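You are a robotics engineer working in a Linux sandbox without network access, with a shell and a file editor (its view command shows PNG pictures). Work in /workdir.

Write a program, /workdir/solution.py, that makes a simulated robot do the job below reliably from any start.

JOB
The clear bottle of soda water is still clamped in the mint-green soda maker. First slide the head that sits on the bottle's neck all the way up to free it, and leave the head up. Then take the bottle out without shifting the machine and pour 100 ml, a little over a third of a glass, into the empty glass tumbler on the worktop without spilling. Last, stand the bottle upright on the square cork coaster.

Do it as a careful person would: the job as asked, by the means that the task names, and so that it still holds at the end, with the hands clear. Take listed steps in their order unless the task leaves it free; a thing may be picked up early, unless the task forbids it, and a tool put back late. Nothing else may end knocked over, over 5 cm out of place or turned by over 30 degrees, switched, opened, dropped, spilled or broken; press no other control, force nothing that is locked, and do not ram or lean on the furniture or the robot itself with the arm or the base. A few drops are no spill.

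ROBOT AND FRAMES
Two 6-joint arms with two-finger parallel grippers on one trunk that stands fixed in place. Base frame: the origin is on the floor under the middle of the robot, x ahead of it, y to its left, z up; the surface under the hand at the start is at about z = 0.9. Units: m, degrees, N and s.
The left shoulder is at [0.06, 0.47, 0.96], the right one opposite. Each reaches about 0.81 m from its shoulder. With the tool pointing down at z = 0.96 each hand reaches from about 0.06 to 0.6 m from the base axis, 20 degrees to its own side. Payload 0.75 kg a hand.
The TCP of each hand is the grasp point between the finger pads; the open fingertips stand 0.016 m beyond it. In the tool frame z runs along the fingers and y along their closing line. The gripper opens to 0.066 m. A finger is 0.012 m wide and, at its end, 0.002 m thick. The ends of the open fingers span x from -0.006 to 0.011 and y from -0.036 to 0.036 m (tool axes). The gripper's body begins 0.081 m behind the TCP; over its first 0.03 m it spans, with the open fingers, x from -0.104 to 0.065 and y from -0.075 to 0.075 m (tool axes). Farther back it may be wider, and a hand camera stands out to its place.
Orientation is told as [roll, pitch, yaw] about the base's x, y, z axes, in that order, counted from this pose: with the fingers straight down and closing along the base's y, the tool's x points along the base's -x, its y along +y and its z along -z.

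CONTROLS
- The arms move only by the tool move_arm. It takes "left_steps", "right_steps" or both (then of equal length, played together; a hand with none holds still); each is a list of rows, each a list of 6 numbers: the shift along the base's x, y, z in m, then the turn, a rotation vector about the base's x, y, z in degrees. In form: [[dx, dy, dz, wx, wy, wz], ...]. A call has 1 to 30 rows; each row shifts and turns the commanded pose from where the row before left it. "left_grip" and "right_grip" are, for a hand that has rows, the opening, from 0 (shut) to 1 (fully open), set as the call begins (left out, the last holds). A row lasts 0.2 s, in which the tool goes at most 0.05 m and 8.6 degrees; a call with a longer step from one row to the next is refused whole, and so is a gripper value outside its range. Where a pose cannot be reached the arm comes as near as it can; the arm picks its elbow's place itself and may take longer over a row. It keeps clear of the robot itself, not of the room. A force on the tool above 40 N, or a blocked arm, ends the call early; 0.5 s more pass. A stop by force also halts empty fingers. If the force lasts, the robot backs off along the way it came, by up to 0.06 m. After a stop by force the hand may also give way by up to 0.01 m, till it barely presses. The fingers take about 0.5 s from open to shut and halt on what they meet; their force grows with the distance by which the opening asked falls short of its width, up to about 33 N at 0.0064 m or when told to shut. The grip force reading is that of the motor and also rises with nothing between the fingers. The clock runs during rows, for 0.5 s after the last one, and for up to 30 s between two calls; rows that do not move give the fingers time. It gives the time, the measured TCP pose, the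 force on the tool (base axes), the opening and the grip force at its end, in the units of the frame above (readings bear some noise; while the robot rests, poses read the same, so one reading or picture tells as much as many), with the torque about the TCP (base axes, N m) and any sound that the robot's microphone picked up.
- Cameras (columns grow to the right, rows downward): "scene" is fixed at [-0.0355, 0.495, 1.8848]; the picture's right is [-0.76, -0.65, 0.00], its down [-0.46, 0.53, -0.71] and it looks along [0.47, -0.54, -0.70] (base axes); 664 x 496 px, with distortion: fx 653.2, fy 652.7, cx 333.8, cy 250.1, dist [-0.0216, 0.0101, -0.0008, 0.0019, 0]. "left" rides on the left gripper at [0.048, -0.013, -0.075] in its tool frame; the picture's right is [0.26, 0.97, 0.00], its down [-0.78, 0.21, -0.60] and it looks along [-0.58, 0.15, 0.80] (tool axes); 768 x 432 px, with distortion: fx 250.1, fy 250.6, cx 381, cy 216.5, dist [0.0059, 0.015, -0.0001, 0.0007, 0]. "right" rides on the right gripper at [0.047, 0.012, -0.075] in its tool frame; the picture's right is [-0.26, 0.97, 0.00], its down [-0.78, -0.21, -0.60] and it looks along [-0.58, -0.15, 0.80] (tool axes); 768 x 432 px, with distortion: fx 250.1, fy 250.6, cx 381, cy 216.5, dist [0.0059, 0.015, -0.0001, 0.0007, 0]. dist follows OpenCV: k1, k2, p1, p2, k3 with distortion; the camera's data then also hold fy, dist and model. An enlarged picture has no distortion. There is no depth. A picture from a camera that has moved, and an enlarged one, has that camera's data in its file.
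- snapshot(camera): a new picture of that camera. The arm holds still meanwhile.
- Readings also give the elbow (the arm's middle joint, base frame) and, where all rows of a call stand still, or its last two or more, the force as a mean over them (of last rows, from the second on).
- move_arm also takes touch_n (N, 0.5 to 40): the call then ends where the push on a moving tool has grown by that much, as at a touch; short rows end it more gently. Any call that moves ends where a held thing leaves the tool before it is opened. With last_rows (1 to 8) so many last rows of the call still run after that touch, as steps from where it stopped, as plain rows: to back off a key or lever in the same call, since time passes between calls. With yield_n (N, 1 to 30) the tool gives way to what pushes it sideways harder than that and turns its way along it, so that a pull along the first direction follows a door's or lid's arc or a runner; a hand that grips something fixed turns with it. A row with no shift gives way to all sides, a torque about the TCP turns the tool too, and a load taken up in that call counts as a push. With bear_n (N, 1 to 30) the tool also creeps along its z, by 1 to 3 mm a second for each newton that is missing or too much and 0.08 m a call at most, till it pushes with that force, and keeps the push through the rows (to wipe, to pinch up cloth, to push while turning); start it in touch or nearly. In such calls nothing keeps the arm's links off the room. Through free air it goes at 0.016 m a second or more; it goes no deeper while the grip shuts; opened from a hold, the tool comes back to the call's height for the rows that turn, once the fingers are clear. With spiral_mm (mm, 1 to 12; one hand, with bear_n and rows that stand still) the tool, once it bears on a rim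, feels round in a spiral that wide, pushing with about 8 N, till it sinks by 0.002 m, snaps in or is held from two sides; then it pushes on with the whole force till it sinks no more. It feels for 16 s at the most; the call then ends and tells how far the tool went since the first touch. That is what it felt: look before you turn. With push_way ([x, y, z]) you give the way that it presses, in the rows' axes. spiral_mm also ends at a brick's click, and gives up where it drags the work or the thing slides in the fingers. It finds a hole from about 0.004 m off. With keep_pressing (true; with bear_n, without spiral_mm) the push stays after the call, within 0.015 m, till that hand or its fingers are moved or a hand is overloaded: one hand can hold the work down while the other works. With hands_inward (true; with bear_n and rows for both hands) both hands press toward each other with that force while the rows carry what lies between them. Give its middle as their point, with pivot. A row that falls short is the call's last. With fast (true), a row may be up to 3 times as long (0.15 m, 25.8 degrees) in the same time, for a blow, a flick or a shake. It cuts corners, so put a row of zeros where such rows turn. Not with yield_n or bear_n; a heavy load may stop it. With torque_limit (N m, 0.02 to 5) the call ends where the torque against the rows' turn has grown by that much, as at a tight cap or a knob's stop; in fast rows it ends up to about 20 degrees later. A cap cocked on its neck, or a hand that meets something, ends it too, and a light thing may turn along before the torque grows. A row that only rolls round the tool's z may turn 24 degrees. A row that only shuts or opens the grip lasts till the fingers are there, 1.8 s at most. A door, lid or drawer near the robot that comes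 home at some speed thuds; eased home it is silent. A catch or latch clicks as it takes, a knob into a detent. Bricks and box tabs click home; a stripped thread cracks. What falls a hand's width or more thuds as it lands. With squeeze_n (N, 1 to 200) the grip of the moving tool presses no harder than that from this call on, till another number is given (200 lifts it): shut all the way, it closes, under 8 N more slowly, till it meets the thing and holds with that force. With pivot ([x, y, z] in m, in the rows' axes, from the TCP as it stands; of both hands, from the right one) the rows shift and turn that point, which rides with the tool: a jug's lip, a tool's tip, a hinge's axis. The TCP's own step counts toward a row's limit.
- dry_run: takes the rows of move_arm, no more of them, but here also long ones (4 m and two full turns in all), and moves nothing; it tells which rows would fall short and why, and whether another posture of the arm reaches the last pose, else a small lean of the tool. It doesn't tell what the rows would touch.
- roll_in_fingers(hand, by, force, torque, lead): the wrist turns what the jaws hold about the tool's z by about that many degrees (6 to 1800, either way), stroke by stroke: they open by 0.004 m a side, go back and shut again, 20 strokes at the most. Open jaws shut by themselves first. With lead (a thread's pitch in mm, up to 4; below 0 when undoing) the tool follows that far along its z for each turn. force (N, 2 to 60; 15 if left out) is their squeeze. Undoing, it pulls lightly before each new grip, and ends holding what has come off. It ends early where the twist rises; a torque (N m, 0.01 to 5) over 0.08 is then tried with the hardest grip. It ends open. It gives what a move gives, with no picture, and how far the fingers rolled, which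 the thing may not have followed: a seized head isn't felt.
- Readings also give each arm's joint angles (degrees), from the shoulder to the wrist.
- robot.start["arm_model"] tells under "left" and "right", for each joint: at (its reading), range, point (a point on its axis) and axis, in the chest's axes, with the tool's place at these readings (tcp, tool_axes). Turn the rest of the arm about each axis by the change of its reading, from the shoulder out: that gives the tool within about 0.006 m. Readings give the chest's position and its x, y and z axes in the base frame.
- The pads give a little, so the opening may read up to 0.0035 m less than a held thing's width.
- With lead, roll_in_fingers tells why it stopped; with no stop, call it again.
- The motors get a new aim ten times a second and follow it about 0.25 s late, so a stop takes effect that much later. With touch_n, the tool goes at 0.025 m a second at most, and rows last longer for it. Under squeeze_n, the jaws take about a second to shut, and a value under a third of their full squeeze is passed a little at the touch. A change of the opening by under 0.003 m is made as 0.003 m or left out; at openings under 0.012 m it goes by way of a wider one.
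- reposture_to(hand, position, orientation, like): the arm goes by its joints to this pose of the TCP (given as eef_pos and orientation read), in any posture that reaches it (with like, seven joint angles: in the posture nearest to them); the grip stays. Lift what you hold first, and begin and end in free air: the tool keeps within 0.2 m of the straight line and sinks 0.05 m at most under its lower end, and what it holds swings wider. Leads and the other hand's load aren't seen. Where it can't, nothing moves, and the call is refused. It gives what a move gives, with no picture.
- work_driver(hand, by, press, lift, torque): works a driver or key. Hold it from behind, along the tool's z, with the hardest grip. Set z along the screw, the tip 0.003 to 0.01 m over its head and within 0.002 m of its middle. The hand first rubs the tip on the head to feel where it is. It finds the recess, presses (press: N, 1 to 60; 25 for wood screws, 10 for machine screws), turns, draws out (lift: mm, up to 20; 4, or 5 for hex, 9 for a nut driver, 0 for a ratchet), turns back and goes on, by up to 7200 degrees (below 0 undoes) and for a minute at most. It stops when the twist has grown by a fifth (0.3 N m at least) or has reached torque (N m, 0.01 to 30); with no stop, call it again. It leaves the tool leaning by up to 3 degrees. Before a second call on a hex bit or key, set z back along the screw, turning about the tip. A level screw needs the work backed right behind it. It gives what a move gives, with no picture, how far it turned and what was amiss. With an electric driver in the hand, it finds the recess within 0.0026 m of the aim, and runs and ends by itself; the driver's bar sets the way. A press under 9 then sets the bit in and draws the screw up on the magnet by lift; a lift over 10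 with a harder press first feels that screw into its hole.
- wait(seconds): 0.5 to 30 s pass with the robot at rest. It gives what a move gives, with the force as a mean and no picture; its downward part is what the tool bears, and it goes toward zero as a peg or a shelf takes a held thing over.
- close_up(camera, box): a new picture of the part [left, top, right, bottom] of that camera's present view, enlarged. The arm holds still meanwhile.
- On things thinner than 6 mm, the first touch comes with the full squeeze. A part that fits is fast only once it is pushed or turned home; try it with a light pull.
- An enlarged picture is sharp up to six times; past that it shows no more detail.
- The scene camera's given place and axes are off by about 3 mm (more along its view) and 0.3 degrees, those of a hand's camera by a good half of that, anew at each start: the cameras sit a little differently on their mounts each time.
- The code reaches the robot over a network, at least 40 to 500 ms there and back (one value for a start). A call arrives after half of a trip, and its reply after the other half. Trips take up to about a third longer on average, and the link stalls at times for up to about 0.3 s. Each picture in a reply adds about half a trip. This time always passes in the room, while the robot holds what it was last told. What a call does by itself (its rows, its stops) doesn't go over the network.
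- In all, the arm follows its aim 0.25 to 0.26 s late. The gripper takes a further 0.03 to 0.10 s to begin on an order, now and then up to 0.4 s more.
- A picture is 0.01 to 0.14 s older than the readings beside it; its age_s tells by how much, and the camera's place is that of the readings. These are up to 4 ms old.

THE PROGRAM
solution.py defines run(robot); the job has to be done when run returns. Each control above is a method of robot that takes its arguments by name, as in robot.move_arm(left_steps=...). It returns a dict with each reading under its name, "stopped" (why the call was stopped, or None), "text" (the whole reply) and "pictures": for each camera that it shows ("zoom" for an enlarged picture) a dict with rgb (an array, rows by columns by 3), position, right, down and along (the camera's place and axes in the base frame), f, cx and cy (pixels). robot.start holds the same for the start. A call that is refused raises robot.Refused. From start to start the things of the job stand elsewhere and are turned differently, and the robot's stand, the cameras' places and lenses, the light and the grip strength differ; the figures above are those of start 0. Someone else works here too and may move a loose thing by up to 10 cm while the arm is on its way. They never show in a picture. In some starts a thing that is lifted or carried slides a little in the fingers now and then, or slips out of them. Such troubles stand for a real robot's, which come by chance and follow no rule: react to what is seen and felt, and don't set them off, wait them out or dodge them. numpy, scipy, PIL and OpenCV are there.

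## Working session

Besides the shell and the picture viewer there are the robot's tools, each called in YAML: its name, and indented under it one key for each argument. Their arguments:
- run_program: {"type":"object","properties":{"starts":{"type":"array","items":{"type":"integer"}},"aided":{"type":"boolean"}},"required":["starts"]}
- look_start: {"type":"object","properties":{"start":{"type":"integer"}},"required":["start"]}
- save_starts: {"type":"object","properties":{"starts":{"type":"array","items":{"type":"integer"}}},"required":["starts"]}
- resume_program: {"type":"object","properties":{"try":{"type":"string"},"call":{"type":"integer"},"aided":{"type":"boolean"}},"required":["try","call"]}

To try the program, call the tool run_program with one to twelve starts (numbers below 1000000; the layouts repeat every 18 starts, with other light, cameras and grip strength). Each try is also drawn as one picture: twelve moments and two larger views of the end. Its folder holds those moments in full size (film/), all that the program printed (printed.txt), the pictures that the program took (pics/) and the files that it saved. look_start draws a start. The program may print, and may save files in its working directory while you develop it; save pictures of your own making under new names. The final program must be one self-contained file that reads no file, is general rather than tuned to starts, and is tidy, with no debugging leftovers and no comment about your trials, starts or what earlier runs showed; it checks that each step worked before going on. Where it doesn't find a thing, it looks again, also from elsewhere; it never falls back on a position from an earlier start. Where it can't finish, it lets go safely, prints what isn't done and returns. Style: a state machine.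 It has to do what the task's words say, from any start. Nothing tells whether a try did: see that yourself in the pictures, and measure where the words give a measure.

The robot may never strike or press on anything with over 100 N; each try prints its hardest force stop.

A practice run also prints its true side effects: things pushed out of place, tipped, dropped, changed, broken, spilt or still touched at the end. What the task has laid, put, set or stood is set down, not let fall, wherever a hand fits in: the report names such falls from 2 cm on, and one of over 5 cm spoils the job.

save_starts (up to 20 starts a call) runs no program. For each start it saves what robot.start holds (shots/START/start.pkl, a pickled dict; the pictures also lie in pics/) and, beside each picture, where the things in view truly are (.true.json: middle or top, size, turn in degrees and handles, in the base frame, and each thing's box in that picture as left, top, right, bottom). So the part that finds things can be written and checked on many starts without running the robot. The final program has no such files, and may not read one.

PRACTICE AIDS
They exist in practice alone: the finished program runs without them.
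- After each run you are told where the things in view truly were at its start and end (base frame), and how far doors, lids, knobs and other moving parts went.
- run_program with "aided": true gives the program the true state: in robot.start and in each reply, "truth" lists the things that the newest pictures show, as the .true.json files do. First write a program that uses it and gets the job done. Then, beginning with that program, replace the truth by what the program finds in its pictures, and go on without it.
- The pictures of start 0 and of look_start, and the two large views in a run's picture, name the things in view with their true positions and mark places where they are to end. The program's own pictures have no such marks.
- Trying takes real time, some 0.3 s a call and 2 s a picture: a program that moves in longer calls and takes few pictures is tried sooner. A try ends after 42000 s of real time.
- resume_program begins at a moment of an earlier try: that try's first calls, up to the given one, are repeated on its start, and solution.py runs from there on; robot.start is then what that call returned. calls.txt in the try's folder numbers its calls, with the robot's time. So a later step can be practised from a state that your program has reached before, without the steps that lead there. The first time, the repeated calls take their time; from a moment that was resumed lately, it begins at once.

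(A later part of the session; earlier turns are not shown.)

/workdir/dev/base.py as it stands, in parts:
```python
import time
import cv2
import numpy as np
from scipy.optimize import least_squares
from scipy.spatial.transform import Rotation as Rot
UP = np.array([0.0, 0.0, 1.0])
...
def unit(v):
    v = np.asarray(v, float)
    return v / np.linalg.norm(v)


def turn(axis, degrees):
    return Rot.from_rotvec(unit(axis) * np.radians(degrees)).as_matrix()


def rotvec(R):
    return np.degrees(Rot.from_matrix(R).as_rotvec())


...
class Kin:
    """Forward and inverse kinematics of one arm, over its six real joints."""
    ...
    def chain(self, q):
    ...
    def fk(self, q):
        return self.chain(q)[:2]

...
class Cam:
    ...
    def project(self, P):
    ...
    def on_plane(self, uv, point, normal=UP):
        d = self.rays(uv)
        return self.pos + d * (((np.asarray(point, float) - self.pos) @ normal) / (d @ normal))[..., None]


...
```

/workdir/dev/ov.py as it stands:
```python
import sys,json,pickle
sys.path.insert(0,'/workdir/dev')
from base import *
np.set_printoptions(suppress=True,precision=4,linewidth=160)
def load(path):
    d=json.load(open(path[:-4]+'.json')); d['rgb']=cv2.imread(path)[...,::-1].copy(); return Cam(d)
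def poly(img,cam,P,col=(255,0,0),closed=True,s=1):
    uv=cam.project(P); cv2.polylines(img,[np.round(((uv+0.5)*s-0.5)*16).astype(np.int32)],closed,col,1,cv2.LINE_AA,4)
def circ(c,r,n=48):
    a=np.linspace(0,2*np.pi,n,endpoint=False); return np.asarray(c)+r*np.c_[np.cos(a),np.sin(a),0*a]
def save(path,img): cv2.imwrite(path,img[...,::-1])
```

View /workdir/pics/z.png

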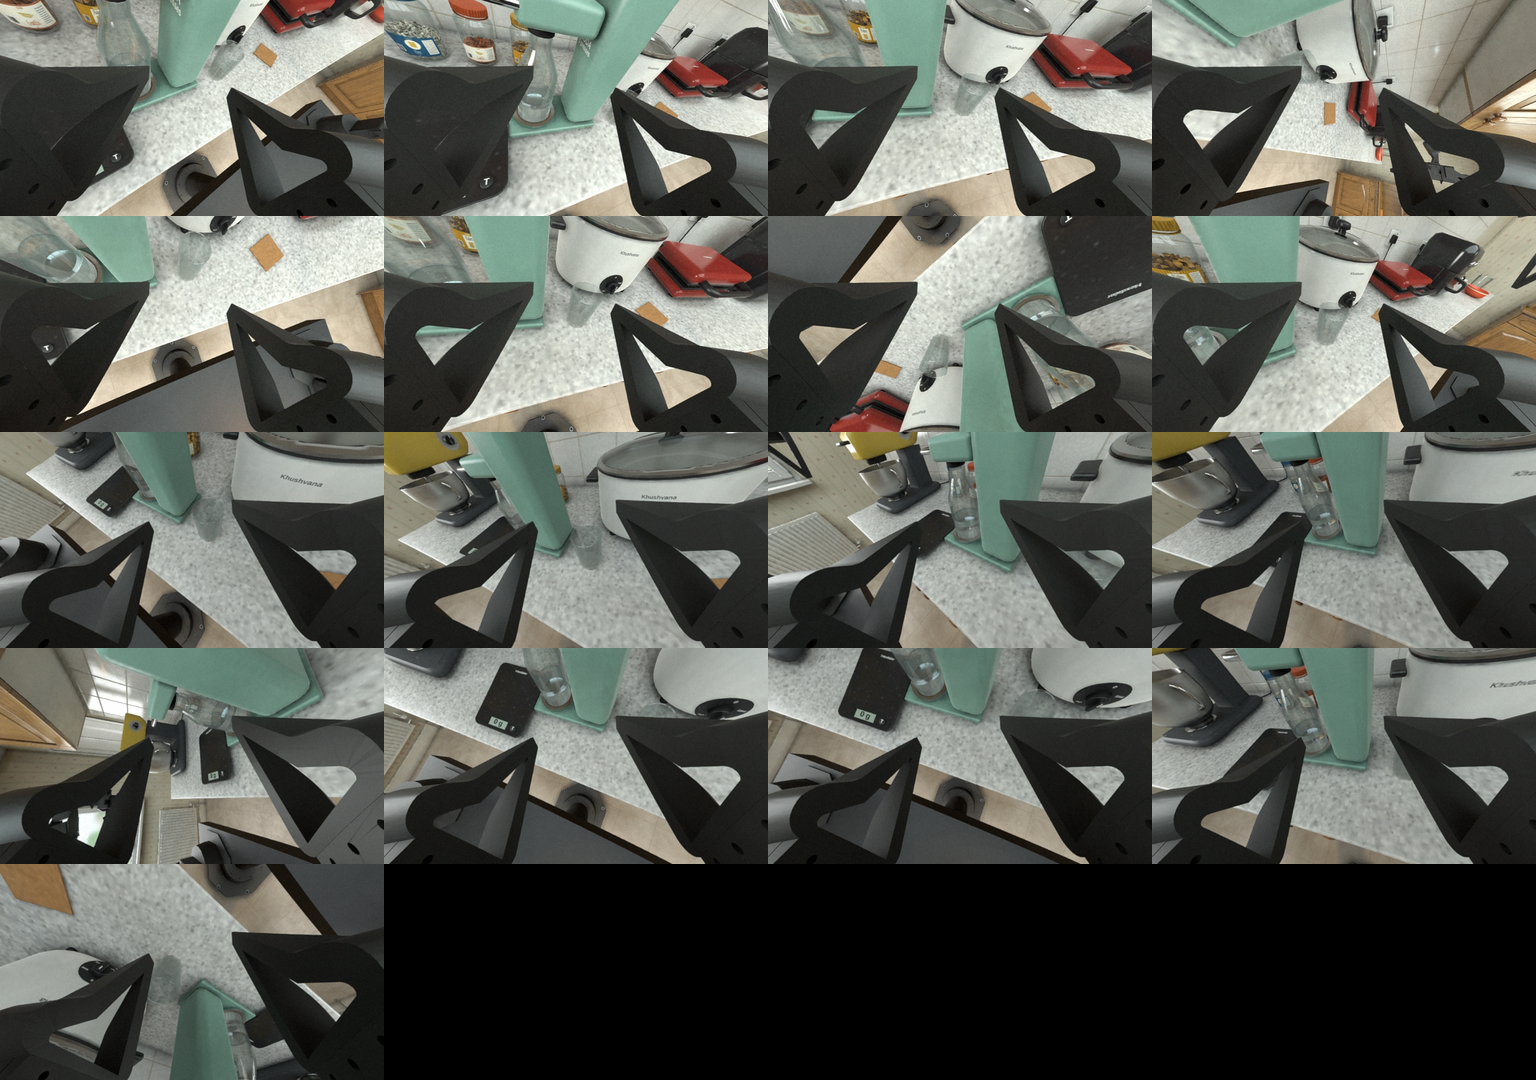

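View /workdir/pics/z2.png

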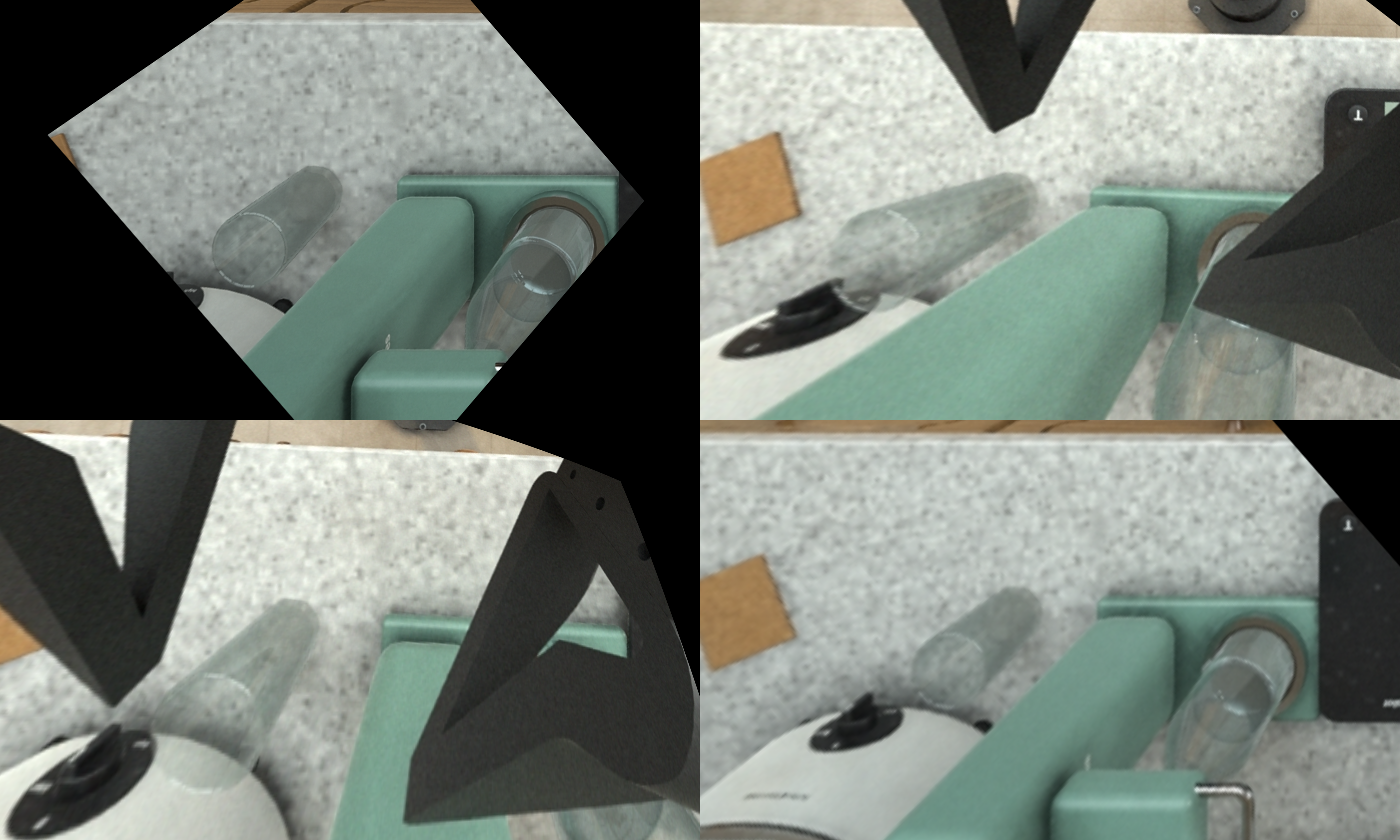

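```bash
cd /workdir; cat > dev/reg.py <<'E'
TABLE_Z = 0.9


def moved(cam, x):
    """The camera shifted by x[:3] (m) and turned about its own place by x[3:] (radians)."""
    new = copy.copy(cam)
    new.pos = cam.pos + x[:3]
    new.R = cam.R @ Rot.from_rotvec(x[3:]).as_matrix().T
    return new


def sample(cam, image, P):
    uv = cam.project(P).astype(np.float32)
    return cv2.remap(image, uv[..., 0], uv[..., 1], cv2.INTER_LINEAR)


class Worktop:
    """A map of the worktop's speckle, against which a hand camera is located."""
    CELL = 0.00125
    PATCH = 32

    def __init__(self, cams):
        xs, ys = np.arange(0.2, 0.8, self.CELL), np.arange(-0.65, 0.6, self.CELL)
        self.grid = np.stack(np.meshgrid(xs, ys, [TABLE_Z], indexing='ij'), -1)[:, :, 0]
        self.map = np.zeros(self.grid.shape[:2], np.float32)
        self.known = np.zeros(self.map.shape, bool)
        for cam in cams:
            speckle, good = self.flatten(cam)
            self.map[good] = speckle[good]
            self.known |= good

    def flatten(self, cam):
        rgb = sample(cam, cam.rgb, self.grid).astype(np.float32)
        ahead = (self.grid - cam.pos) @ cam.R[2] > 0.03
        grey = rgb.mean(2)
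        smooth = cv2.GaussianBlur(rgb, (0, 0), 1.5)
        level = smooth.mean(2)
        good = ahead & (level > 70) & (np.ptp(smooth, axis=2) < 0.13 * level)
        good = cv2.erode(good.astype(np.uint8), np.ones((5, 5), np.uint8)).astype(np.float32)
        def blur(sigma):
            return cv2.GaussianBlur(grey * good, (0, 0), sigma) / (cv2.GaussianBlur(good, (0, 0), sigma) + 1e-6)
        return np.clip(blur(1.0) / (blur(4.0) + 1) - 1, -0.1, 0.1) * good, good > 0

    def matches(self, cam, reach, least):
        speckle, good = self.flatten(cam)
        n = self.PATCH
        cover = cv2.boxFilter(good.astype(np.float32), -1, (n, n), anchor=(0, 0))
        seen, true = [], []
        for i in range(reach, good.shape[0] - n - reach, n // 2):
            for j in range(reach, good.shape[1] - n - reach, n // 2):
                if cover[i, j] < 0.85 or np.linalg.norm(self.grid[i, j] - cam.pos) > 0.65:
                    continue
                score = cv2.matchTemplate(self.map[i - reach:i + n + reach, j - reach:j + n + reach],
                                          speckle[i:i + n, j:j + n], cv2.TM_CCOEFF_NORMED)
                a, b = np.unravel_index(score.argmax(), score.shape)
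                if score[a, b] < least or min(a, b) == 0 or max(a, b) == 2 * reach:
                    continue
                fine = [peak_offset(*score[a - 1:a + 2, b]), peak_offset(*score[a, b - 1:b + 2]), 0]
                middle = self.grid[i, j] + np.array([1, 1, 0]) * (n - 1) / 2 * self.CELL
                seen.append(middle)
                true.append(middle + (np.array([a - reach, b - reach, 0]) + fine) * self.CELL)
        return np.reshape(seen, (-1, 3)), np.reshape(true, (-1, 3))

    def locate(self, cam):
        """The camera at its true place and the matched points, or None."""
        rng = np.random.default_rng(0)
        for reach, least, tolerance in ((44, 0.4, 0.003), (8, 0.45, 0.0015), (3, 0.5, 0.001)):
            seen, true = self.matches(cam, reach, least)
            if len(seen) < 12:
                return None
            H, agree = cv2.findHomography(seen[:, :2] * 1000, true[:, :2] * 1000, cv2.RANSAC, tolerance * 1000, maxIters=5000)
            if H is None or agree.sum() < 10:
                return None
            agree = agree.ravel() > 0
            uv, true = cam.project(seen[agree]), true[agree]
            fit = least_squares(lambda x: np.r_[(moved(cam, x).project(true) - uv).ravel(), x[:3] * 30, x[3:] * 5], np.zeros(6), loss='soft_l1', f_scale=0.5)
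            cam = moved(cam, fit.x)
        return cam, true, uv


def peak_offset(before, top, after):
    bend = before - 2 * top + after
    return 0.5 * (before - after) / bend if bend < 0 else 0.0
E
sed -i 's/^import time$/import copy\nimport time/' dev/base.py
cat > dev/c1.py <<'E'
import sys; sys.path.insert(0,'/workdir/dev')
from ov import *
exec(open('/workdir/dev/reg.py').read())
for run in sys.argv[1:]:
    st,S,D=pickle.load(open(f'runs/{run}/cal.pkl','rb'))
    W=Worktop([Cam(st['pictures']['scene'])]+[Cam(s) for s in S])
    out=[]
    for d in D:
        c=Cam(d['pic']); t=time.time(); r=W.locate(c)
        if r is None: print(d['side'],d['q'].round(0),'none'); continue
        c2,P,uv=r
        dR=c2.R.T@c.R
        tcp=c2.pos+dR@(d['p']-c.pos)
        print(d['side'][0],d['q'].round(0),len(P),'rms %.2f'%np.sqrt(((c2.project(P)-uv)**2).mean()),'dp',((tcp-d['p'])*1000).round(1),'rot',rotvec(dR).round(1),'tool',(d['R'].T@rotvec(dR)).round(1),'%.1fs'%(time.time()-t))
        out.append(dict(side=d['side'],q=d['q'],p=d['p'],R=d['R'],tp=tcp,tR=dR@d['R'],P=P,uv=uv,cam=c))
    pickle.dump((st,out),open(f'runs/{run}/loc.pkl','wb'))
E
python3 dev/c1.py 008_start0 008_start7
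```

```text
l [ 51. -17. 114. 157. -25.  27.] 224 rms 0.15 dp [-2.2  8.3 -3.1] rot [-1.9  2.7  1.4] tool [-0.4 -0.8 -3.5] 0.6s
l [ 63. -14. 124.  82. -38. 109.] 95 rms 0.12 dp [ 3.6 14.3 -7.9] rot [-1.4  2.8  3. ] tool [ 2.5 -1.9 -3. ] 0.5s
l [ 69.   5. 107.  66. -33. 121.] 175 rms 0.11 dp [ 9.9 15.  -4.6] rot [-1.3  2.6  3.2] tool [ 2.9 -1.2 -3. ] 0.6s
l [ 76.  12.  90. 100. -55.  94.] 174 rms 0.11 dp [ 4.4 12.6 -9.4] rot [-0.4  3.5  2.4] tool [ 1.9 -3.2 -2.2] 0.6s
l [ 73.   9.  91. 104. -43. 144.] 173 rms 0.10 dp [ 5.1 11.  -5.3] rot [-0.8  3.3  2.2] tool [ 2.9 -0.1 -2.8] 0.6s
l [ 69.  16.  63. 151. -67.  42.] 256 rms 0.10 dp [-4.8  6.4 -3.1] rot [-1.   3.6 -0.1] tool [-1.9 -2.6 -1.8] 0.6s
l [ 76.  15.  89. -79.  55. -86.] 192 rms 0.13 dp [ 3.   8.5 -9.4] rot [-0.8  3.7  1.3] tool [ 0.6 -3.3 -2.3] 0.7s
l [ 53.  24.  49.  -0. 107.   3.] 190 rms 0.18 dp [ 0.9 -2.1  4.7] rot [-3.6  2.7 -1. ] tool [ 4.3 -1.1  1. ] 0.6s
r [ 51. -17. 114. 156. -26.  27.] 147 rms 0.14 dp [5.1 4.6 3.2] rot [-1.  -3.1  2.2] tool [ 0.6  1.8 -3.5] 0.6s
r [ 63. -14. 124.  81. -38. 109.] 113 rms 0.15 dp [ 0.6  9.3 -1.9] rot [-2.7 -1.2  3.1] tool [ 2.5 -0.1 -3.4] 0.5s
r [ 70.   5. 107.  66. -33. 121.] 94 rms 0.12 dp [-3.9  8.  -5.2] rot [-2.9 -1.8  2.8] tool [ 2.4 -0.5 -3.6] 0.5s
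r [ 76.  12.  90. 100. -54.  94.] 104 rms 0.12 dp [-0.4  9.5 -0.6] rot [-2.  -1.9  3.1] tool [ 2.3  1.2 -3.2] 0.6s
r [ 73.   9.  91. 104. -43. 145.] 27 rms 0.17 dp [-2.9 10.9  0.6] rot [-2.  -2.5  2.9] tool [ 2.  -1.1 -3.7] 0.5s
r [ 69.  16.  62. 152. -68.  41.] 108 rms 0.14 dp [4.9 5.9 1.5] rot [-0.5 -3.1  2.1] tool [ 0.   2.4 -2.9] 0.6s
r [  69.   17.   62.  -28.   67. -138.] 92 rms 0.13 dp [ 3.8 -5.8 -5.2] rot [-3.4 -1.3  0.4] tool [-2.3 -0.6 -2.8] 0.6s
r [ 76.  15.  89. -79.  55. -87.] 104 rms 0.12 dp [ 4.6 -2.8  0.1] rot [-2.8 -2.5 -0.6] tool [-1.6  1.4 -3.1] 0.6s
r [ 53.  25.  49.  -0. 108.   2.] 161 rms 0.11 dp [ 3.3 -5.9 -1.9] rot [-2.9 -0.2  1.5] tool [ 2.   2.1 -1.5] 0.5s
l [ 51. -17. 114. 156. -25.  27.] 214 rms 0.12 dp [5.1 1.5 4. ] rot [-3.5  1.7  2. ] tool [-0.1  1.  -4.3] 0.6s
l [ 63. -14. 124.  82. -37. 108.] 140 rms 0.11 dp [4.3 1.1 1.9] rot [-4.2  1.8  0.4] tool [-0.5  0.2 -4.6] 0.5s
l [ 70.   5. 107.  66. -33. 121.] 198 rms 0.10 dp [4.9 1.7 2.5] rot [-3.8  2.8  0.2] tool [-0.3  0.3 -4.7] 0.5s
l [ 76.  12.  90. 100. -55.  93.] 170 rms 0.14 dp [5.2 0.3 3.4] rot [-4.6  1.4  0.9] tool [-0.5  0.2 -4.9] 0.6s
l [ 73.   9.  91. 104. -43. 145.] 199 rms 0.12 dp [5.5 1.5 4.1] rot [-4.3  2.1  1. ] tool [-0.5 -0.2 -4.9] 0.5s
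l [ 68.  16.  63. 152. -67.  41.] 273 rms 0.11 dp [6.1 0.8 4.8] rot [-3.5  1.1  3. ] tool [-0.5  0.8 -4.7] 0.6s
l [ 76.  15.  89. -79.  54. -86.] 192 rms 0.13 dp [6.2 2.6 3.3] rot [-4.4  1.3  1.7] tool [ 0.3  0.3 -4.9] 0.6s
l [ 53.  25.  49.  -0. 107.   3.] 227 rms 0.18 dp [6.3 3.5 3.1] rot [-0.3  0.2  4.4] tool [ 0.3 -0.1 -4.4] 0.6s
r [ 51. -17. 113. 158. -26.  26.] 178 rms 0.20 dp [ 3.2 -4.1 -0. ] rot [-1.1  0.2  0.2] tool [-0.2 -0.9 -0.7] 0.6s
r [ 63. -14. 124.  81. -38. 109.] 122 rms 0.20 dp [ 4.  -4.7 -0.7] rot [-1.3 -0.1 -0.9] tool [-1.1 -0.4 -1.1] 0.5s
r [ 69.   5. 107.  66. -33. 121.] 119 rms 0.13 dp [ 6.  -5.1  0.3] rot [-1.1 -0.4 -1.1] tool [-1.2 -0.4 -1. ] 0.5s
r [ 76.  12.  90. 100. -55.  94.] 108 rms 0.15 dp [ 2.6 -2.5 -1.4] rot [-1.8  0.  -0.7] tool [-1.2 -0.7 -1.5] 0.5s
r [ 73.   9.  91. 104. -43. 145.] 70 rms 0.12 dp [ 4.4 -3.5 -0.6] rot [-1.6  0.4 -0.4] tool [-1.4  0.  -1.1] 0.4s
r [ 69.  16.  62. 152. -68.  41.] 165 rms 0.13 dp [ 1.5 -3.3 -1. ] rot [-1.3  0.3  0.7] tool [-0.2 -0.9 -1.2] 0.5s
r [  68.   18.   62.  -28.   67. -139.] 159 rms 0.15 dp [2.  0.5 1.4] rot [-0.4 -0.1  1.3] tool [ 0.6 -0.1 -1.2] 0.5s
r [ 76.  15.  89. -79.  55. -87.] 103 rms 0.17 dp [ 1.6 -0.3 -2.5] rot [-1.2  0.3  0.4] tool [ 0.1 -0.7 -1.1] 0.5s
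r [ 53.  25.  49.  -0. 108.   3.] 231 rms 0.20 dp [2.6 2.6 1.6] rot [ 0.9 -0.1  1.5] tool [-0.5 -0.8 -1.5] 0.6s
```

```bash
cd /workdir
cat > dev/c2.py <<'E'
import sys; sys.path.insert(0,'/workdir/dev')
from ov import *
np.set_printoptions(precision=1)
def grav(k,q):
    p,R,pts,ax=k.chain(q)
    ms=[(0.8,(pts[1]+pts[2])/2,2),(0.7,(pts[2]+pts[4])/2,3),(0.9,pts[4]+(p-pts[4])*0.4,6)]
    return np.array([sum(np.cross(c-pts[j],[0,0,-9.8*m])@ax[j] for m,c,n in ms if j<n) for j in range(6)])
for run in sys.argv[1:]:
    st,out=pickle.load(open(f'runs/{run}/loc.pkl','rb'))
    for side in ('left','right'):
        k=Kin(st,side); D=[d for d in out if d['side']==side]
        for mode in (0,1,2):
            def res(x,show=False):
                r=[]
                for d in D:
                    g=grav(k,d['q'])
                    dq=x[:6]+(x[15:21]*g if mode>=1 else 0)+(x[21:27]*np.tanh(g/0.05) if mode==2 else 0)
                    p0,R0=k.fk(d['q']); p,R=k.fk(d['q']+dq)
                    dp=(d['tp']-d['p'])*1000-(p-p0)*1000-x[6:9]-R@x[9:12]
                    dr=rotvec(d['tR']@d['R'].T@R0@R.T)-R@x[12:15]
                    r.append(np.r_[dp,dr*4])
                if show: return np.array(r)
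                return np.r_[np.ravel(r),x[:6]/3,x[6:9]/5,x[9:12]/2,x[12:15]/0.3,x[15:21]/1,x[21:]/1]
            s=least_squares(res,np.zeros(27)); r=res(s.x,True)
            print(run,side,mode,'rms mm %.1f deg %.2f'%(np.sqrt((r[:,:3]**2).mean()),np.sqrt((r[:,3:]**2).mean())/4),'dq',s.x[:6],'w',s.x[6:9],'t',s.x[9:12],s.x[12:15],s.x[15:21] if mode else '',s.x[21:] if mode==2 else '')
E
python3 dev/c2.py 008_start0 008_start7
```

```text
008_start0 left 0 rms mm 0.3 deg 0.06 dq [-1.1 -0.7  0.2  4.2 -0.6 -0.9] w [ 1.3  1.7 -2. ] t [-2.2  1.7 -2. ] [ 0.1 -0.   0. ]  
008_start0 left 1 rms mm 0.2 deg 0.05 dq [-1.2 -0.7  0.5  4.3 -0.6 -1. ] w [ 1.2  1.7 -2.2] t [-2.2  1.7 -2.1] [ 0. -0.  0.] [ 0.  -0.  -0.1 -0.1  0.1  0. ] 
008_start0 left 2 rms mm 0.2 deg 0.04 dq [-1.2 -0.6  0.4  4.3 -0.6 -1. ] w [ 1.1  1.7 -2. ] t [-2.3  1.7 -2. ] [ 0. -0.  0.] [-0.  -0.  -0.1 -0.  -0.1  0. ] [-0.  -0.1  0.  -0.1  0.1  0. ]
008_start0 right 0 rms mm 0.5 deg 0.10 dq [ 0.2  0.8 -0.4 -1.8  1.9 -1.8] w [ 2.  -1.5  1.6] t [-2.   0.   0.5] [ 0.1  0.  -0. ]  
008_start0 right 1 rms mm 0.5 deg 0.09 dq [ 0.3  1.  -1.4 -1.8  1.9 -1.8] w [ 1.6 -2.3  2.3] t [-2.1  0.1  0.8] [ 0.1  0.  -0. ] [ 0.  -0.   0.2  0.  -0.2  0. ] 
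008_start0 right 2 rms mm 0.5 deg 0.09 dq [ 0.3  0.9 -1.2 -1.9  1.9 -1.8] w [ 1.6 -2.2  2.1] t [-2.   0.2  0.8] [ 0.1  0.  -0. ] [ 0.  -0.   0.2 -0.1 -0.2  0. ] [ 0.   0.1 -0.1  0.1 -0.   0. ]
008_start7 left 0 rms mm 0.2 deg 0.09 dq [-0.1 -0.5 -0.1  0.1  0.4  4.2] w [ 6.5  0.9 -2.1] t [ 0.1  0.9 -1. ] [ 0.  0. -0.]  
008_start7 left 1 rms mm 0.2 deg 0.08 dq [-0.1 -0.4  0.   0.1  0.4  4.2] w [ 6.3  0.8 -2.2] t [ 0.1  0.8 -1.1] [ 0.  0. -0.] [-0.  -0.  -0.1  0.1  0.1 -0. ] 
008_start7 left 2 rms mm 0.2 deg 0.06 dq [-0.1 -0.3 -0.1  0.3  0.4  4.2] w [ 6.1  1.1 -1.7] t [-0.1  1.  -0.9] [ 0.  0. -0.] [-0.  -0.  -0.   0.3 -0.3 -0. ] [-0.  -0.  -0.  -0.3  0.1 -0. ]
008_start7 right 0 rms mm 0.6 deg 0.14 dq [-0.3  0.4 -0.3  0.7 -0.6 -1.7] w [ 1.2 -0.8  1.7] t [-0.5  0.6 -1.4] [-0.1 -0.1 -0. ]  
008_start7 right 1 rms mm 0.6 deg 0.13 dq [-0.3  0.6 -0.1  0.7 -0.6 -1.6] w [ 1.  -1.2  2.1] t [-0.6  0.6 -1.3] [-0.1 -0.1 -0. ] [ 0.  -0.  -0.1  0.  -0.2 -0. ] 
008_start7 right 2 rms mm 0.6 deg 0.12 dq [-0.3  0.5 -0.   0.5 -0.6 -1.7] w [ 1.  -1.   1.9] t [-0.6  0.9 -1.2] [-0.1 -0.1 -0. ] [-0.  -0.  -0.1 -0.1 -0.4 -0. ] [-0.   0.1 -0.   0.3  0.1 -0. ]
```

```bash
cd /workdir
cat > dev/g1.py <<'E'
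import sys; sys.path.insert(0,'/workdir/dev')
from ov import *
exec(open('/workdir/dev/reg.py').read())
def rect(c,origin,u,v,ur,vr,px=0.00025,grid=0.01):
    us=np.arange(*ur,px); vs=np.arange(vr[1],vr[0],-px)
    P=origin+us[None,:,None]*u+vs[:,None,None]*v
    im=sample(c,c.rgb,P).copy()
    for a in np.arange(np.ceil(ur[0]/grid),ur[1]/grid)*grid:
        x=int((a-ur[0])/px); im[::4,x]=(255,0,0); cv2.putText(im,'%d'%round(a*1000),(x-8,12),0,0.35,(255,255,0))
    for a in np.arange(np.ceil(vr[0]/grid),vr[1]/grid)*grid:
        y=min(int((vr[1]-a)/px),len(im)-1); im[y,::4]=(255,0,0); cv2.putText(im,'%d'%round(a*1000),(0,y),0,0.35,(255,255,0))
    return im
def like(z,c,c2):
    z=copy.copy(z); z.pos=c2.pos; z.R=z.R@c.R.T@c2.R; return z
if __name__=='__main__':
    st,S,D=pickle.load(open('runs/008_start0/cal.pkl','rb'))
    W=Worktop([Cam(st['pictures']['scene'])]+[Cam(s) for s in S])
    c=load('runs/005_start0/pics/011_left.png'); c2,P,uv=W.locate(c); print(len(P),c2.pos-c.pos)
    B=np.array([.511+.0015,.165+.001,0.9]); d=unit((B-c2.pos)*[1,1,0]); u=np.cross(d,UP); print(np.linalg.norm((B-c2.pos)[:2]),c2.pos)
    a=rect(like(load('runs/005_start0/pics/012_zoom.png'),c,c2),B,u,UP,(-.06,.06),(0,.24))
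    b=rect(like(load('runs/005_start0/pics/014_zoom.png'),c,c2),B,u,UP,(-.06,.06),(0,.24))
    e=rect(c2,B,np.array([0,-1.,0]),UP,(-.10,.10),(0.04,.28))
    save('pics/z.png',np.hstack([a[:960],b[:960],e[:960]]))
E
python3 dev/g1.py
```

```text
69 [ 0.0033  0.0155 -0.0031]
0.2107019546834672 [0.3445 0.2931 1.1361]
```

View /workdir/pics/z.png

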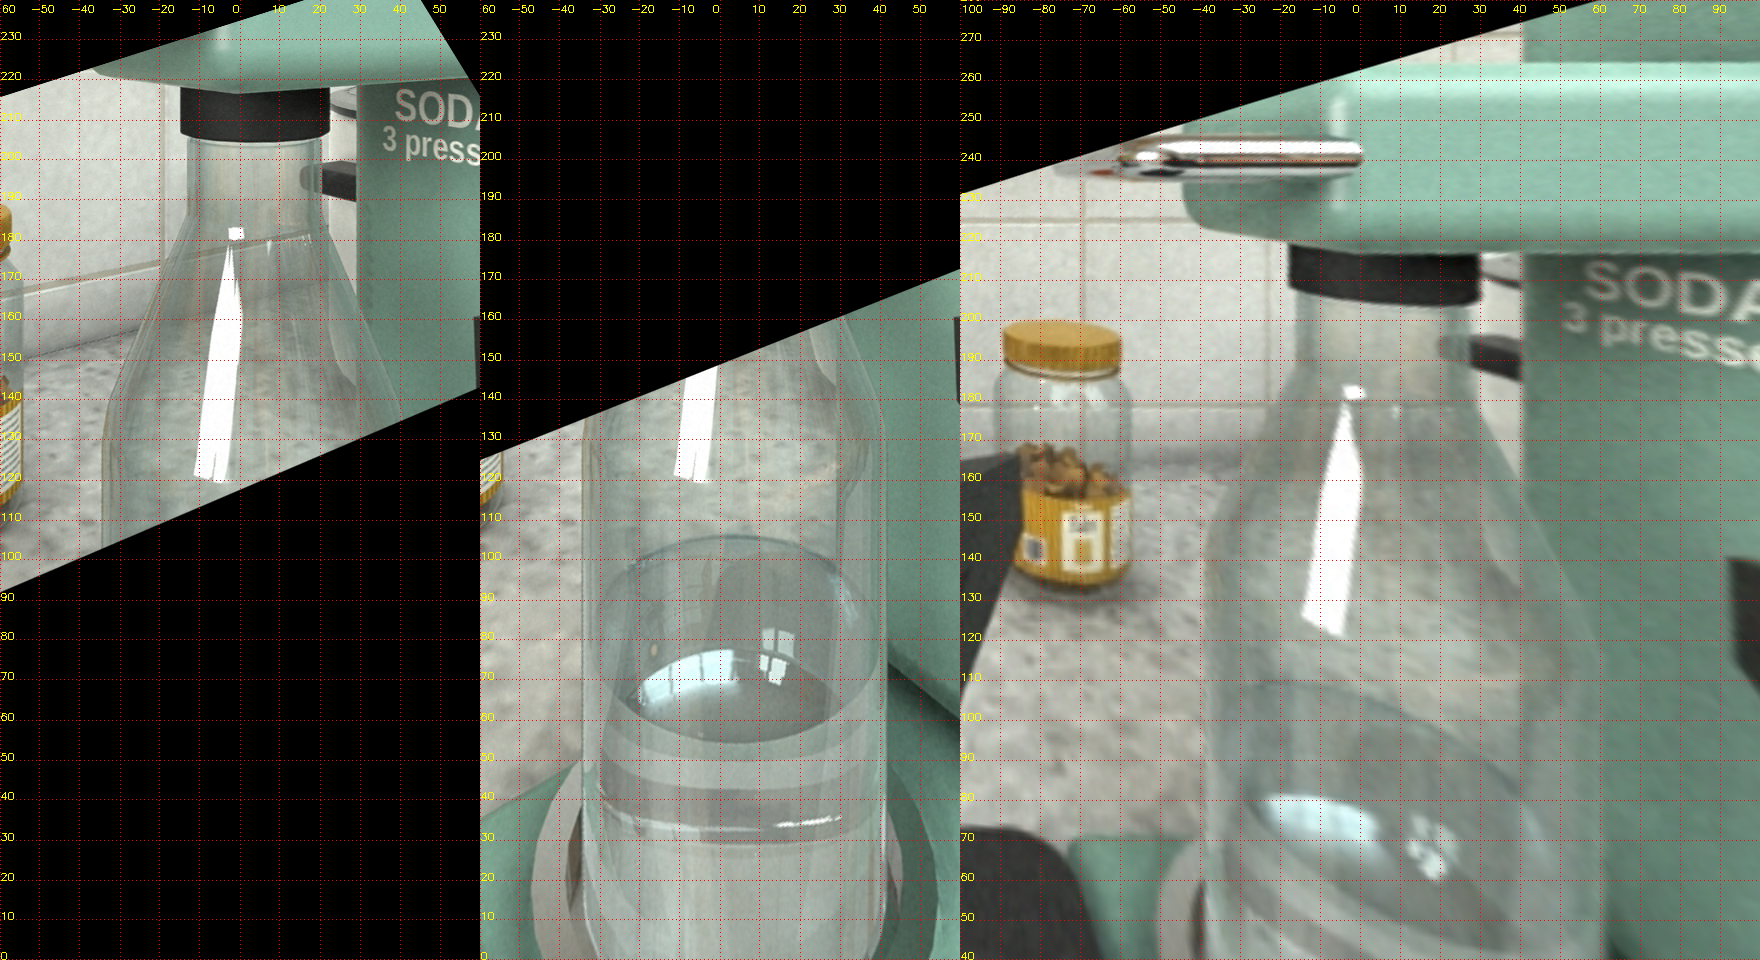

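```bash
cd /workdir
cat > dev/mach.py <<'E'
# The soda maker's rounded boxes, from the foot of the bottle's axis; y runs from the column to the handle.
BASE = ((-0.06, -0.16, 0.0), (0.06, 0.06, 0.016), 0.005)
COLUMN = ((-0.042, -0.155, 0.016), (0.042, -0.075, 0.33), 0.018)
HEAD = ((-0.033, -0.075, 0.218), (0.033, 0.04, 0.262), 0.012)
HEAD_TRAVEL = 0.055


def balanced(cam):
    """The picture as floats, scaled so that its pale surfaces are grey."""
    rgb = cv2.GaussianBlur(cam.rgb, (0, 0), 0.7).astype(np.float32) + 1
    level = rgb.mean(2)
    pale = (level > 80) & (level < 245) & (np.ptp(rgb, axis=2) < 0.16 * level)
    if pale.sum() < 500:
        return rgb
    return rgb / np.median(rgb[pale] / level[pale][:, None], axis=0).astype(np.float32)


def mintness(cam):
    r, g, b = np.moveaxis(balanced(cam), 2, 0)
    return np.clip((g - r) / (g + r + 20) / 0.12, 0, 1) * (g > b) * (g > 45)


def pick(image, uv):
    """Bilinear values of the image at these pixels; NaN outside it."""
    flat = np.asarray(uv, np.float32).reshape(-1, 2)
    values = map_coordinates(image, flat.T[::-1], order=1, cval=np.nan, output=np.float32)
    return values.reshape(np.shape(uv)[:-1])


class Machine:
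    def __init__(self, x, y, yaw, lift=0.0):
        self.pose = np.array([x, y, yaw, lift], float)
        self.origin = np.array([x, y, TABLE_Z])
        self.axes = turn(UP, yaw)
        self.lift = lift

    def at(self, local):
        return self.origin + np.asarray(local, float) @ self.axes.T

    def parts(self):
        rise = np.array([0, 0, self.lift])
        return [BASE, COLUMN, (HEAD[0] + rise, HEAD[1] + rise, HEAD[2])]

    def corners(self, low, high, radius):
        return self.at(list(itertools.product(*zip(np.add(low, radius), np.subtract(high, radius)))))

    def outline(self, cam):
        """Points on the outline of each part as this camera sees it, their outward normals and parts."""
        points, normals, owners = [], [], []
        for k, (low, high, radius) in enumerate(self.parts()):
            corners = self.corners(low, high, radius)
            middle = corners.mean(0)
            for a, b in itertools.combinations(range(8), 2):
                if (a ^ b) not in (1, 2, 4):
                    continue
                n = unit(np.cross(corners[a] - cam.pos, corners[b] - cam.pos))
                n *= np.sign(n @ (cam.pos - middle))
                if ((corners - cam.pos) @ n).max() > 1e-9:
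                    continue
                count = int(np.linalg.norm(corners[a] - corners[b]) / 0.006) + 2
                points.append(np.linspace(corners[a], corners[b], count) + radius * n)
                normals.append(np.tile(n, (count, 1)))
                owners += [k] * count
        return np.vstack(points), np.vstack(normals), np.array(owners)

    def mask(self, cam, shrink):
        image = np.zeros([n // shrink for n in cam.rgb.shape[:2]], np.uint8)
        for low, high, radius in self.parts():
            uv = cam.project(self.corners(low, high, radius * 0.3)) / shrink
            cv2.fillConvexPoly(image, cv2.convexHull(np.round(uv).astype(np.int32)), 1)
        return image


def edge_offsets(cam, image, points, normals, reach):
    """How far along its normal each point is from where the image falls from 1 to 0; NaN where it doesn't."""
    steps = np.linspace(-reach, reach, 41)
    probes = points[:, None] + steps[:, None] * normals[:, None]
    values = pick(image, cam.project(probes))
    clean = (values[:, :4].min(1) > 0.6) & (values[:, -4:].max(1) < 0.4) & ((points - cam.pos) @ cam.R[2] > 0.03)
    inside, outside = values[:, :4].mean(1), values[:, -4:].mean(1)
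    share = np.clip((values - outside[:, None]) / np.maximum(inside - outside, 0.1)[:, None], 0, 1)
    clean &= np.abs(np.diff(share)).sum(1) < 1.8
    return np.where(clean, (share.mean(1) - 0.5) * 2 * reach * 41 / 40, np.nan)


def fit_machine(cams, guess, free=(0, 1, 2), reaches=(0.015, 0.008, 0.005, 0.005)):
    """The machine whose outline lies on the mint edges, and how many points of each part agree."""
    images = [mintness(cam) for cam in cams]
    machine, agreeing = guess, np.zeros(3, int)
    for reach in reaches:
        rows, offsets, parts = [], [], []
        for cam, image in zip(cams, images):
            points, normals, owners = machine.outline(cam)
            found = edge_offsets(cam, image, points, normals, reach)
            swing = np.einsum('ij,ij->i', np.cross(UP, points - machine.origin), normals) * np.pi / 180
            seen = np.isfinite(found)
            rows.append(np.c_[normals[:, :2], swing, normals[:, 2] * (owners == 2)][seen][:, free])
            offsets.append(found[seen])
            parts.append(owners[seen])
        A, b, parts = np.vstack(rows), np.concatenate(offsets), np.concatenate(parts)
        if len(b) < 20:
            return machine, np.zeros(3, int)
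        step = least_squares(lambda x: (A @ x - b) * 1000, np.zeros(len(free)), loss='cauchy', f_scale=reach * 200, x_scale='jac').x
        pose = machine.pose.copy()
        pose[list(free)] += step
        machine, agreeing = Machine(*pose), np.bincount(parts[np.abs(A @ step - b) < 0.002], minlength=3)
    return machine, agreeing


def find_machine(cam):
    mint = cv2.morphologyEx((mintness(cam) > 0.6).astype(np.uint8), cv2.MORPH_OPEN, np.ones((5, 5), np.uint8))
    count, labels, stats, middles = cv2.connectedComponentsWithStats(mint)
    if count < 2 or stats[1:, 4].max() < 1500:
        return None
    k = 1 + stats[1:, 4].argmax()
    blob = (labels == k)[1::2, 1::2]
    middle = cam.on_plane(middles[k], [0, 0, TABLE_Z + 0.19])

    def misfit(x):
        mask = Machine(x[0] / 100, x[1] / 100, x[2] * 10).mask(cam, 2) > 0
        return -(mask & blob).sum() / (mask | blob).sum()
    fits = []
    for yaw in range(-180, 180, 45):
        x = np.r_[(middle + turn(UP, yaw) @ [0, 0.08, 0])[:2] * 100, yaw / 10]
        fits.append(minimize(misfit, x, method='Nelder-Mead', options={'initial_simplex': x + np.r_[np.zeros((1, 3)), 2 * np.eye(3)], 'xatol': 0.1, 'fatol': 0.005}))
    best = min(fits, key=lambda fit: fit.fun)
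    if best.fun > -0.55:
        return None
    machine, agreeing = fit_machine([cam], Machine(best.x[0] / 100, best.x[1] / 100, best.x[2] * 10))
    return machine if agreeing.sum() > 50 else None
E
sed -i 's/^import copy$/import copy\nimport itertools/; s/^from scipy.optimize import least_squares/from scipy.ndimage import map_coordinates\nfrom scipy.optimize import least_squares, minimize/' dev/base.py
cat > dev/m1.py <<'E'
import sys; sys.path.insert(0,'/workdir/dev')
from ov import *
exec(open('/workdir/dev/reg.py').read()); exec(open('/workdir/dev/mach.py').read())
sets=[]
for run in ('008_start0','008_start7'):
    st,S,D=pickle.load(open(f'runs/{run}/cal.pkl','rb'))
    sc=Cam(st['pictures']['scene']); W=Worktop([sc]+[Cam(s) for s in S])
    cams=[W.locate(Cam(d['pic']))[0] for d in D]+[sc]+[Cam(s) for s in S]
    m=find_machine(sc); print(m.pose); m,n=fit_machine(cams,m); print(m.pose,n)
    sets.append([cams,[mintness(c) for c in cams],m])
def setg(x):
    global BASE,COLUMN,HEAD
    BASE=((-.06,-.16,0),(.06,.06,x[0]),x[1]); COLUMN=((-x[2],x[3],.016),(x[2],x[4],x[5]),x[6]); HEAD=((-x[7],-.075,x[8]),(x[7],x[9],x[10]),x[11])
x=np.array([.016,.005,.042,-.155,-.075,.33,.018,.033,.218,.04,.262,.012])
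for reach in (.008,.006,.004,.004):
    setg(x); obs=[]
    for i,(cams,ims,m) in enumerate(sets):
        for c,im in zip(cams,ims):
            P,N,O=m.outline(c); f=edge_offsets(c,im,P,N,reach); s=np.isfinite(f)
            obs.append((i,(P+f[:,None]*N)[s],N[s],O[s]))
    def res(z):
        setg(z[:12]); r=[]
        for i,P,N,O in obs:
            m=Machine(*z[12+3*i:15+3*i]); sup=np.zeros(len(P))
            for k,part in enumerate(m.parts()):
                sup[O==k]=(N[O==k]@m.corners(*part).T).max(1,initial=-9)+part[2]
            r.append((sup-(P*N).sum(1))*1000)
        return np.concatenate(r)
    s=least_squares(res,np.r_[x,sets[0][2].pose[:3],sets[1][2].pose[:3]],loss='cauchy',f_scale=0.7,x_scale='jac'); x=s.x[:12]
    for i in (0,1): sets[i][2]=Machine(*s.x[12+3*i:15+3*i])
    print((x*1000).round(1),s.x[12:],len(s.fun),np.median(np.abs(s.fun)))
E
python3 dev/m1.py
```

```text
[ 0.5118  0.1578 -3.6017  0.    ]
[0.5128 0.1633 0.0016 0.    ] [925 131 149]
[0.5684 0.2643 0.2216 0.    ]
[0.568  0.2675 0.1581 0.    ] [829  70  94]
[  18.4    7.9   43.1 -153.6  -76.4  330.     6.5   34.5  221.3   33.4  258.7    6. ] [0.5113 0.1626 0.0016 0.5667 0.2664 0.1639] 2813 0.4229450855474659
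[  18.7    8.3   47.8 -157.   -76.8  329.    12.1   33.6  222.1   32.5  258.3    3.1] [0.5113 0.1625 0.0016 0.5666 0.2664 0.1675] 3752 0.36247376912573737
[  19.2    8.6   48.3 -158.   -76.5  328.8   13.1   33.6  222.    32.8  258.6    3.3] [0.5114 0.1624 0.0016 0.5665 0.2663 0.1675] 3889 0.29120230054924257
[  19.3    8.7   48.5 -158.3  -76.4  328.8   13.6   33.6  222.    32.9  258.7    3.4] [0.5114 0.1624 0.0016 0.5665 0.2663 0.1675] 3856 0.29087037109333524
```

```bash
cd /workdir; cat >> dev/m1.py <<'E'
cams,ims,m=sets[0]; out=[]
for i in (1,9,11,12,19,17):
    c=cams[i]; im=c.rgb.copy(); P,N,O=m.outline(c); f=edge_offsets(c,ims[i],P,N,0.005)
    for uv,e in zip(c.project(P),f):
        if np.abs(uv).max()<2000: cv2.circle(im,tuple(int(a) for a in np.round(uv)),1,(255,0,0) if np.isfinite(e) else (0,0,255),-1)
    out.append(cv2.resize(im[:432],None,fx=1,fy=1) if im.shape[1]==768 else cv2.copyMakeBorder(im[60:492],0,0,0,104,0))
save('pics/z.png',np.vstack([np.hstack(out[k:k+2]) for k in (0,2,4)]))
E
python3 dev/m1.py >/dev/null
```

```text
(no output)
```

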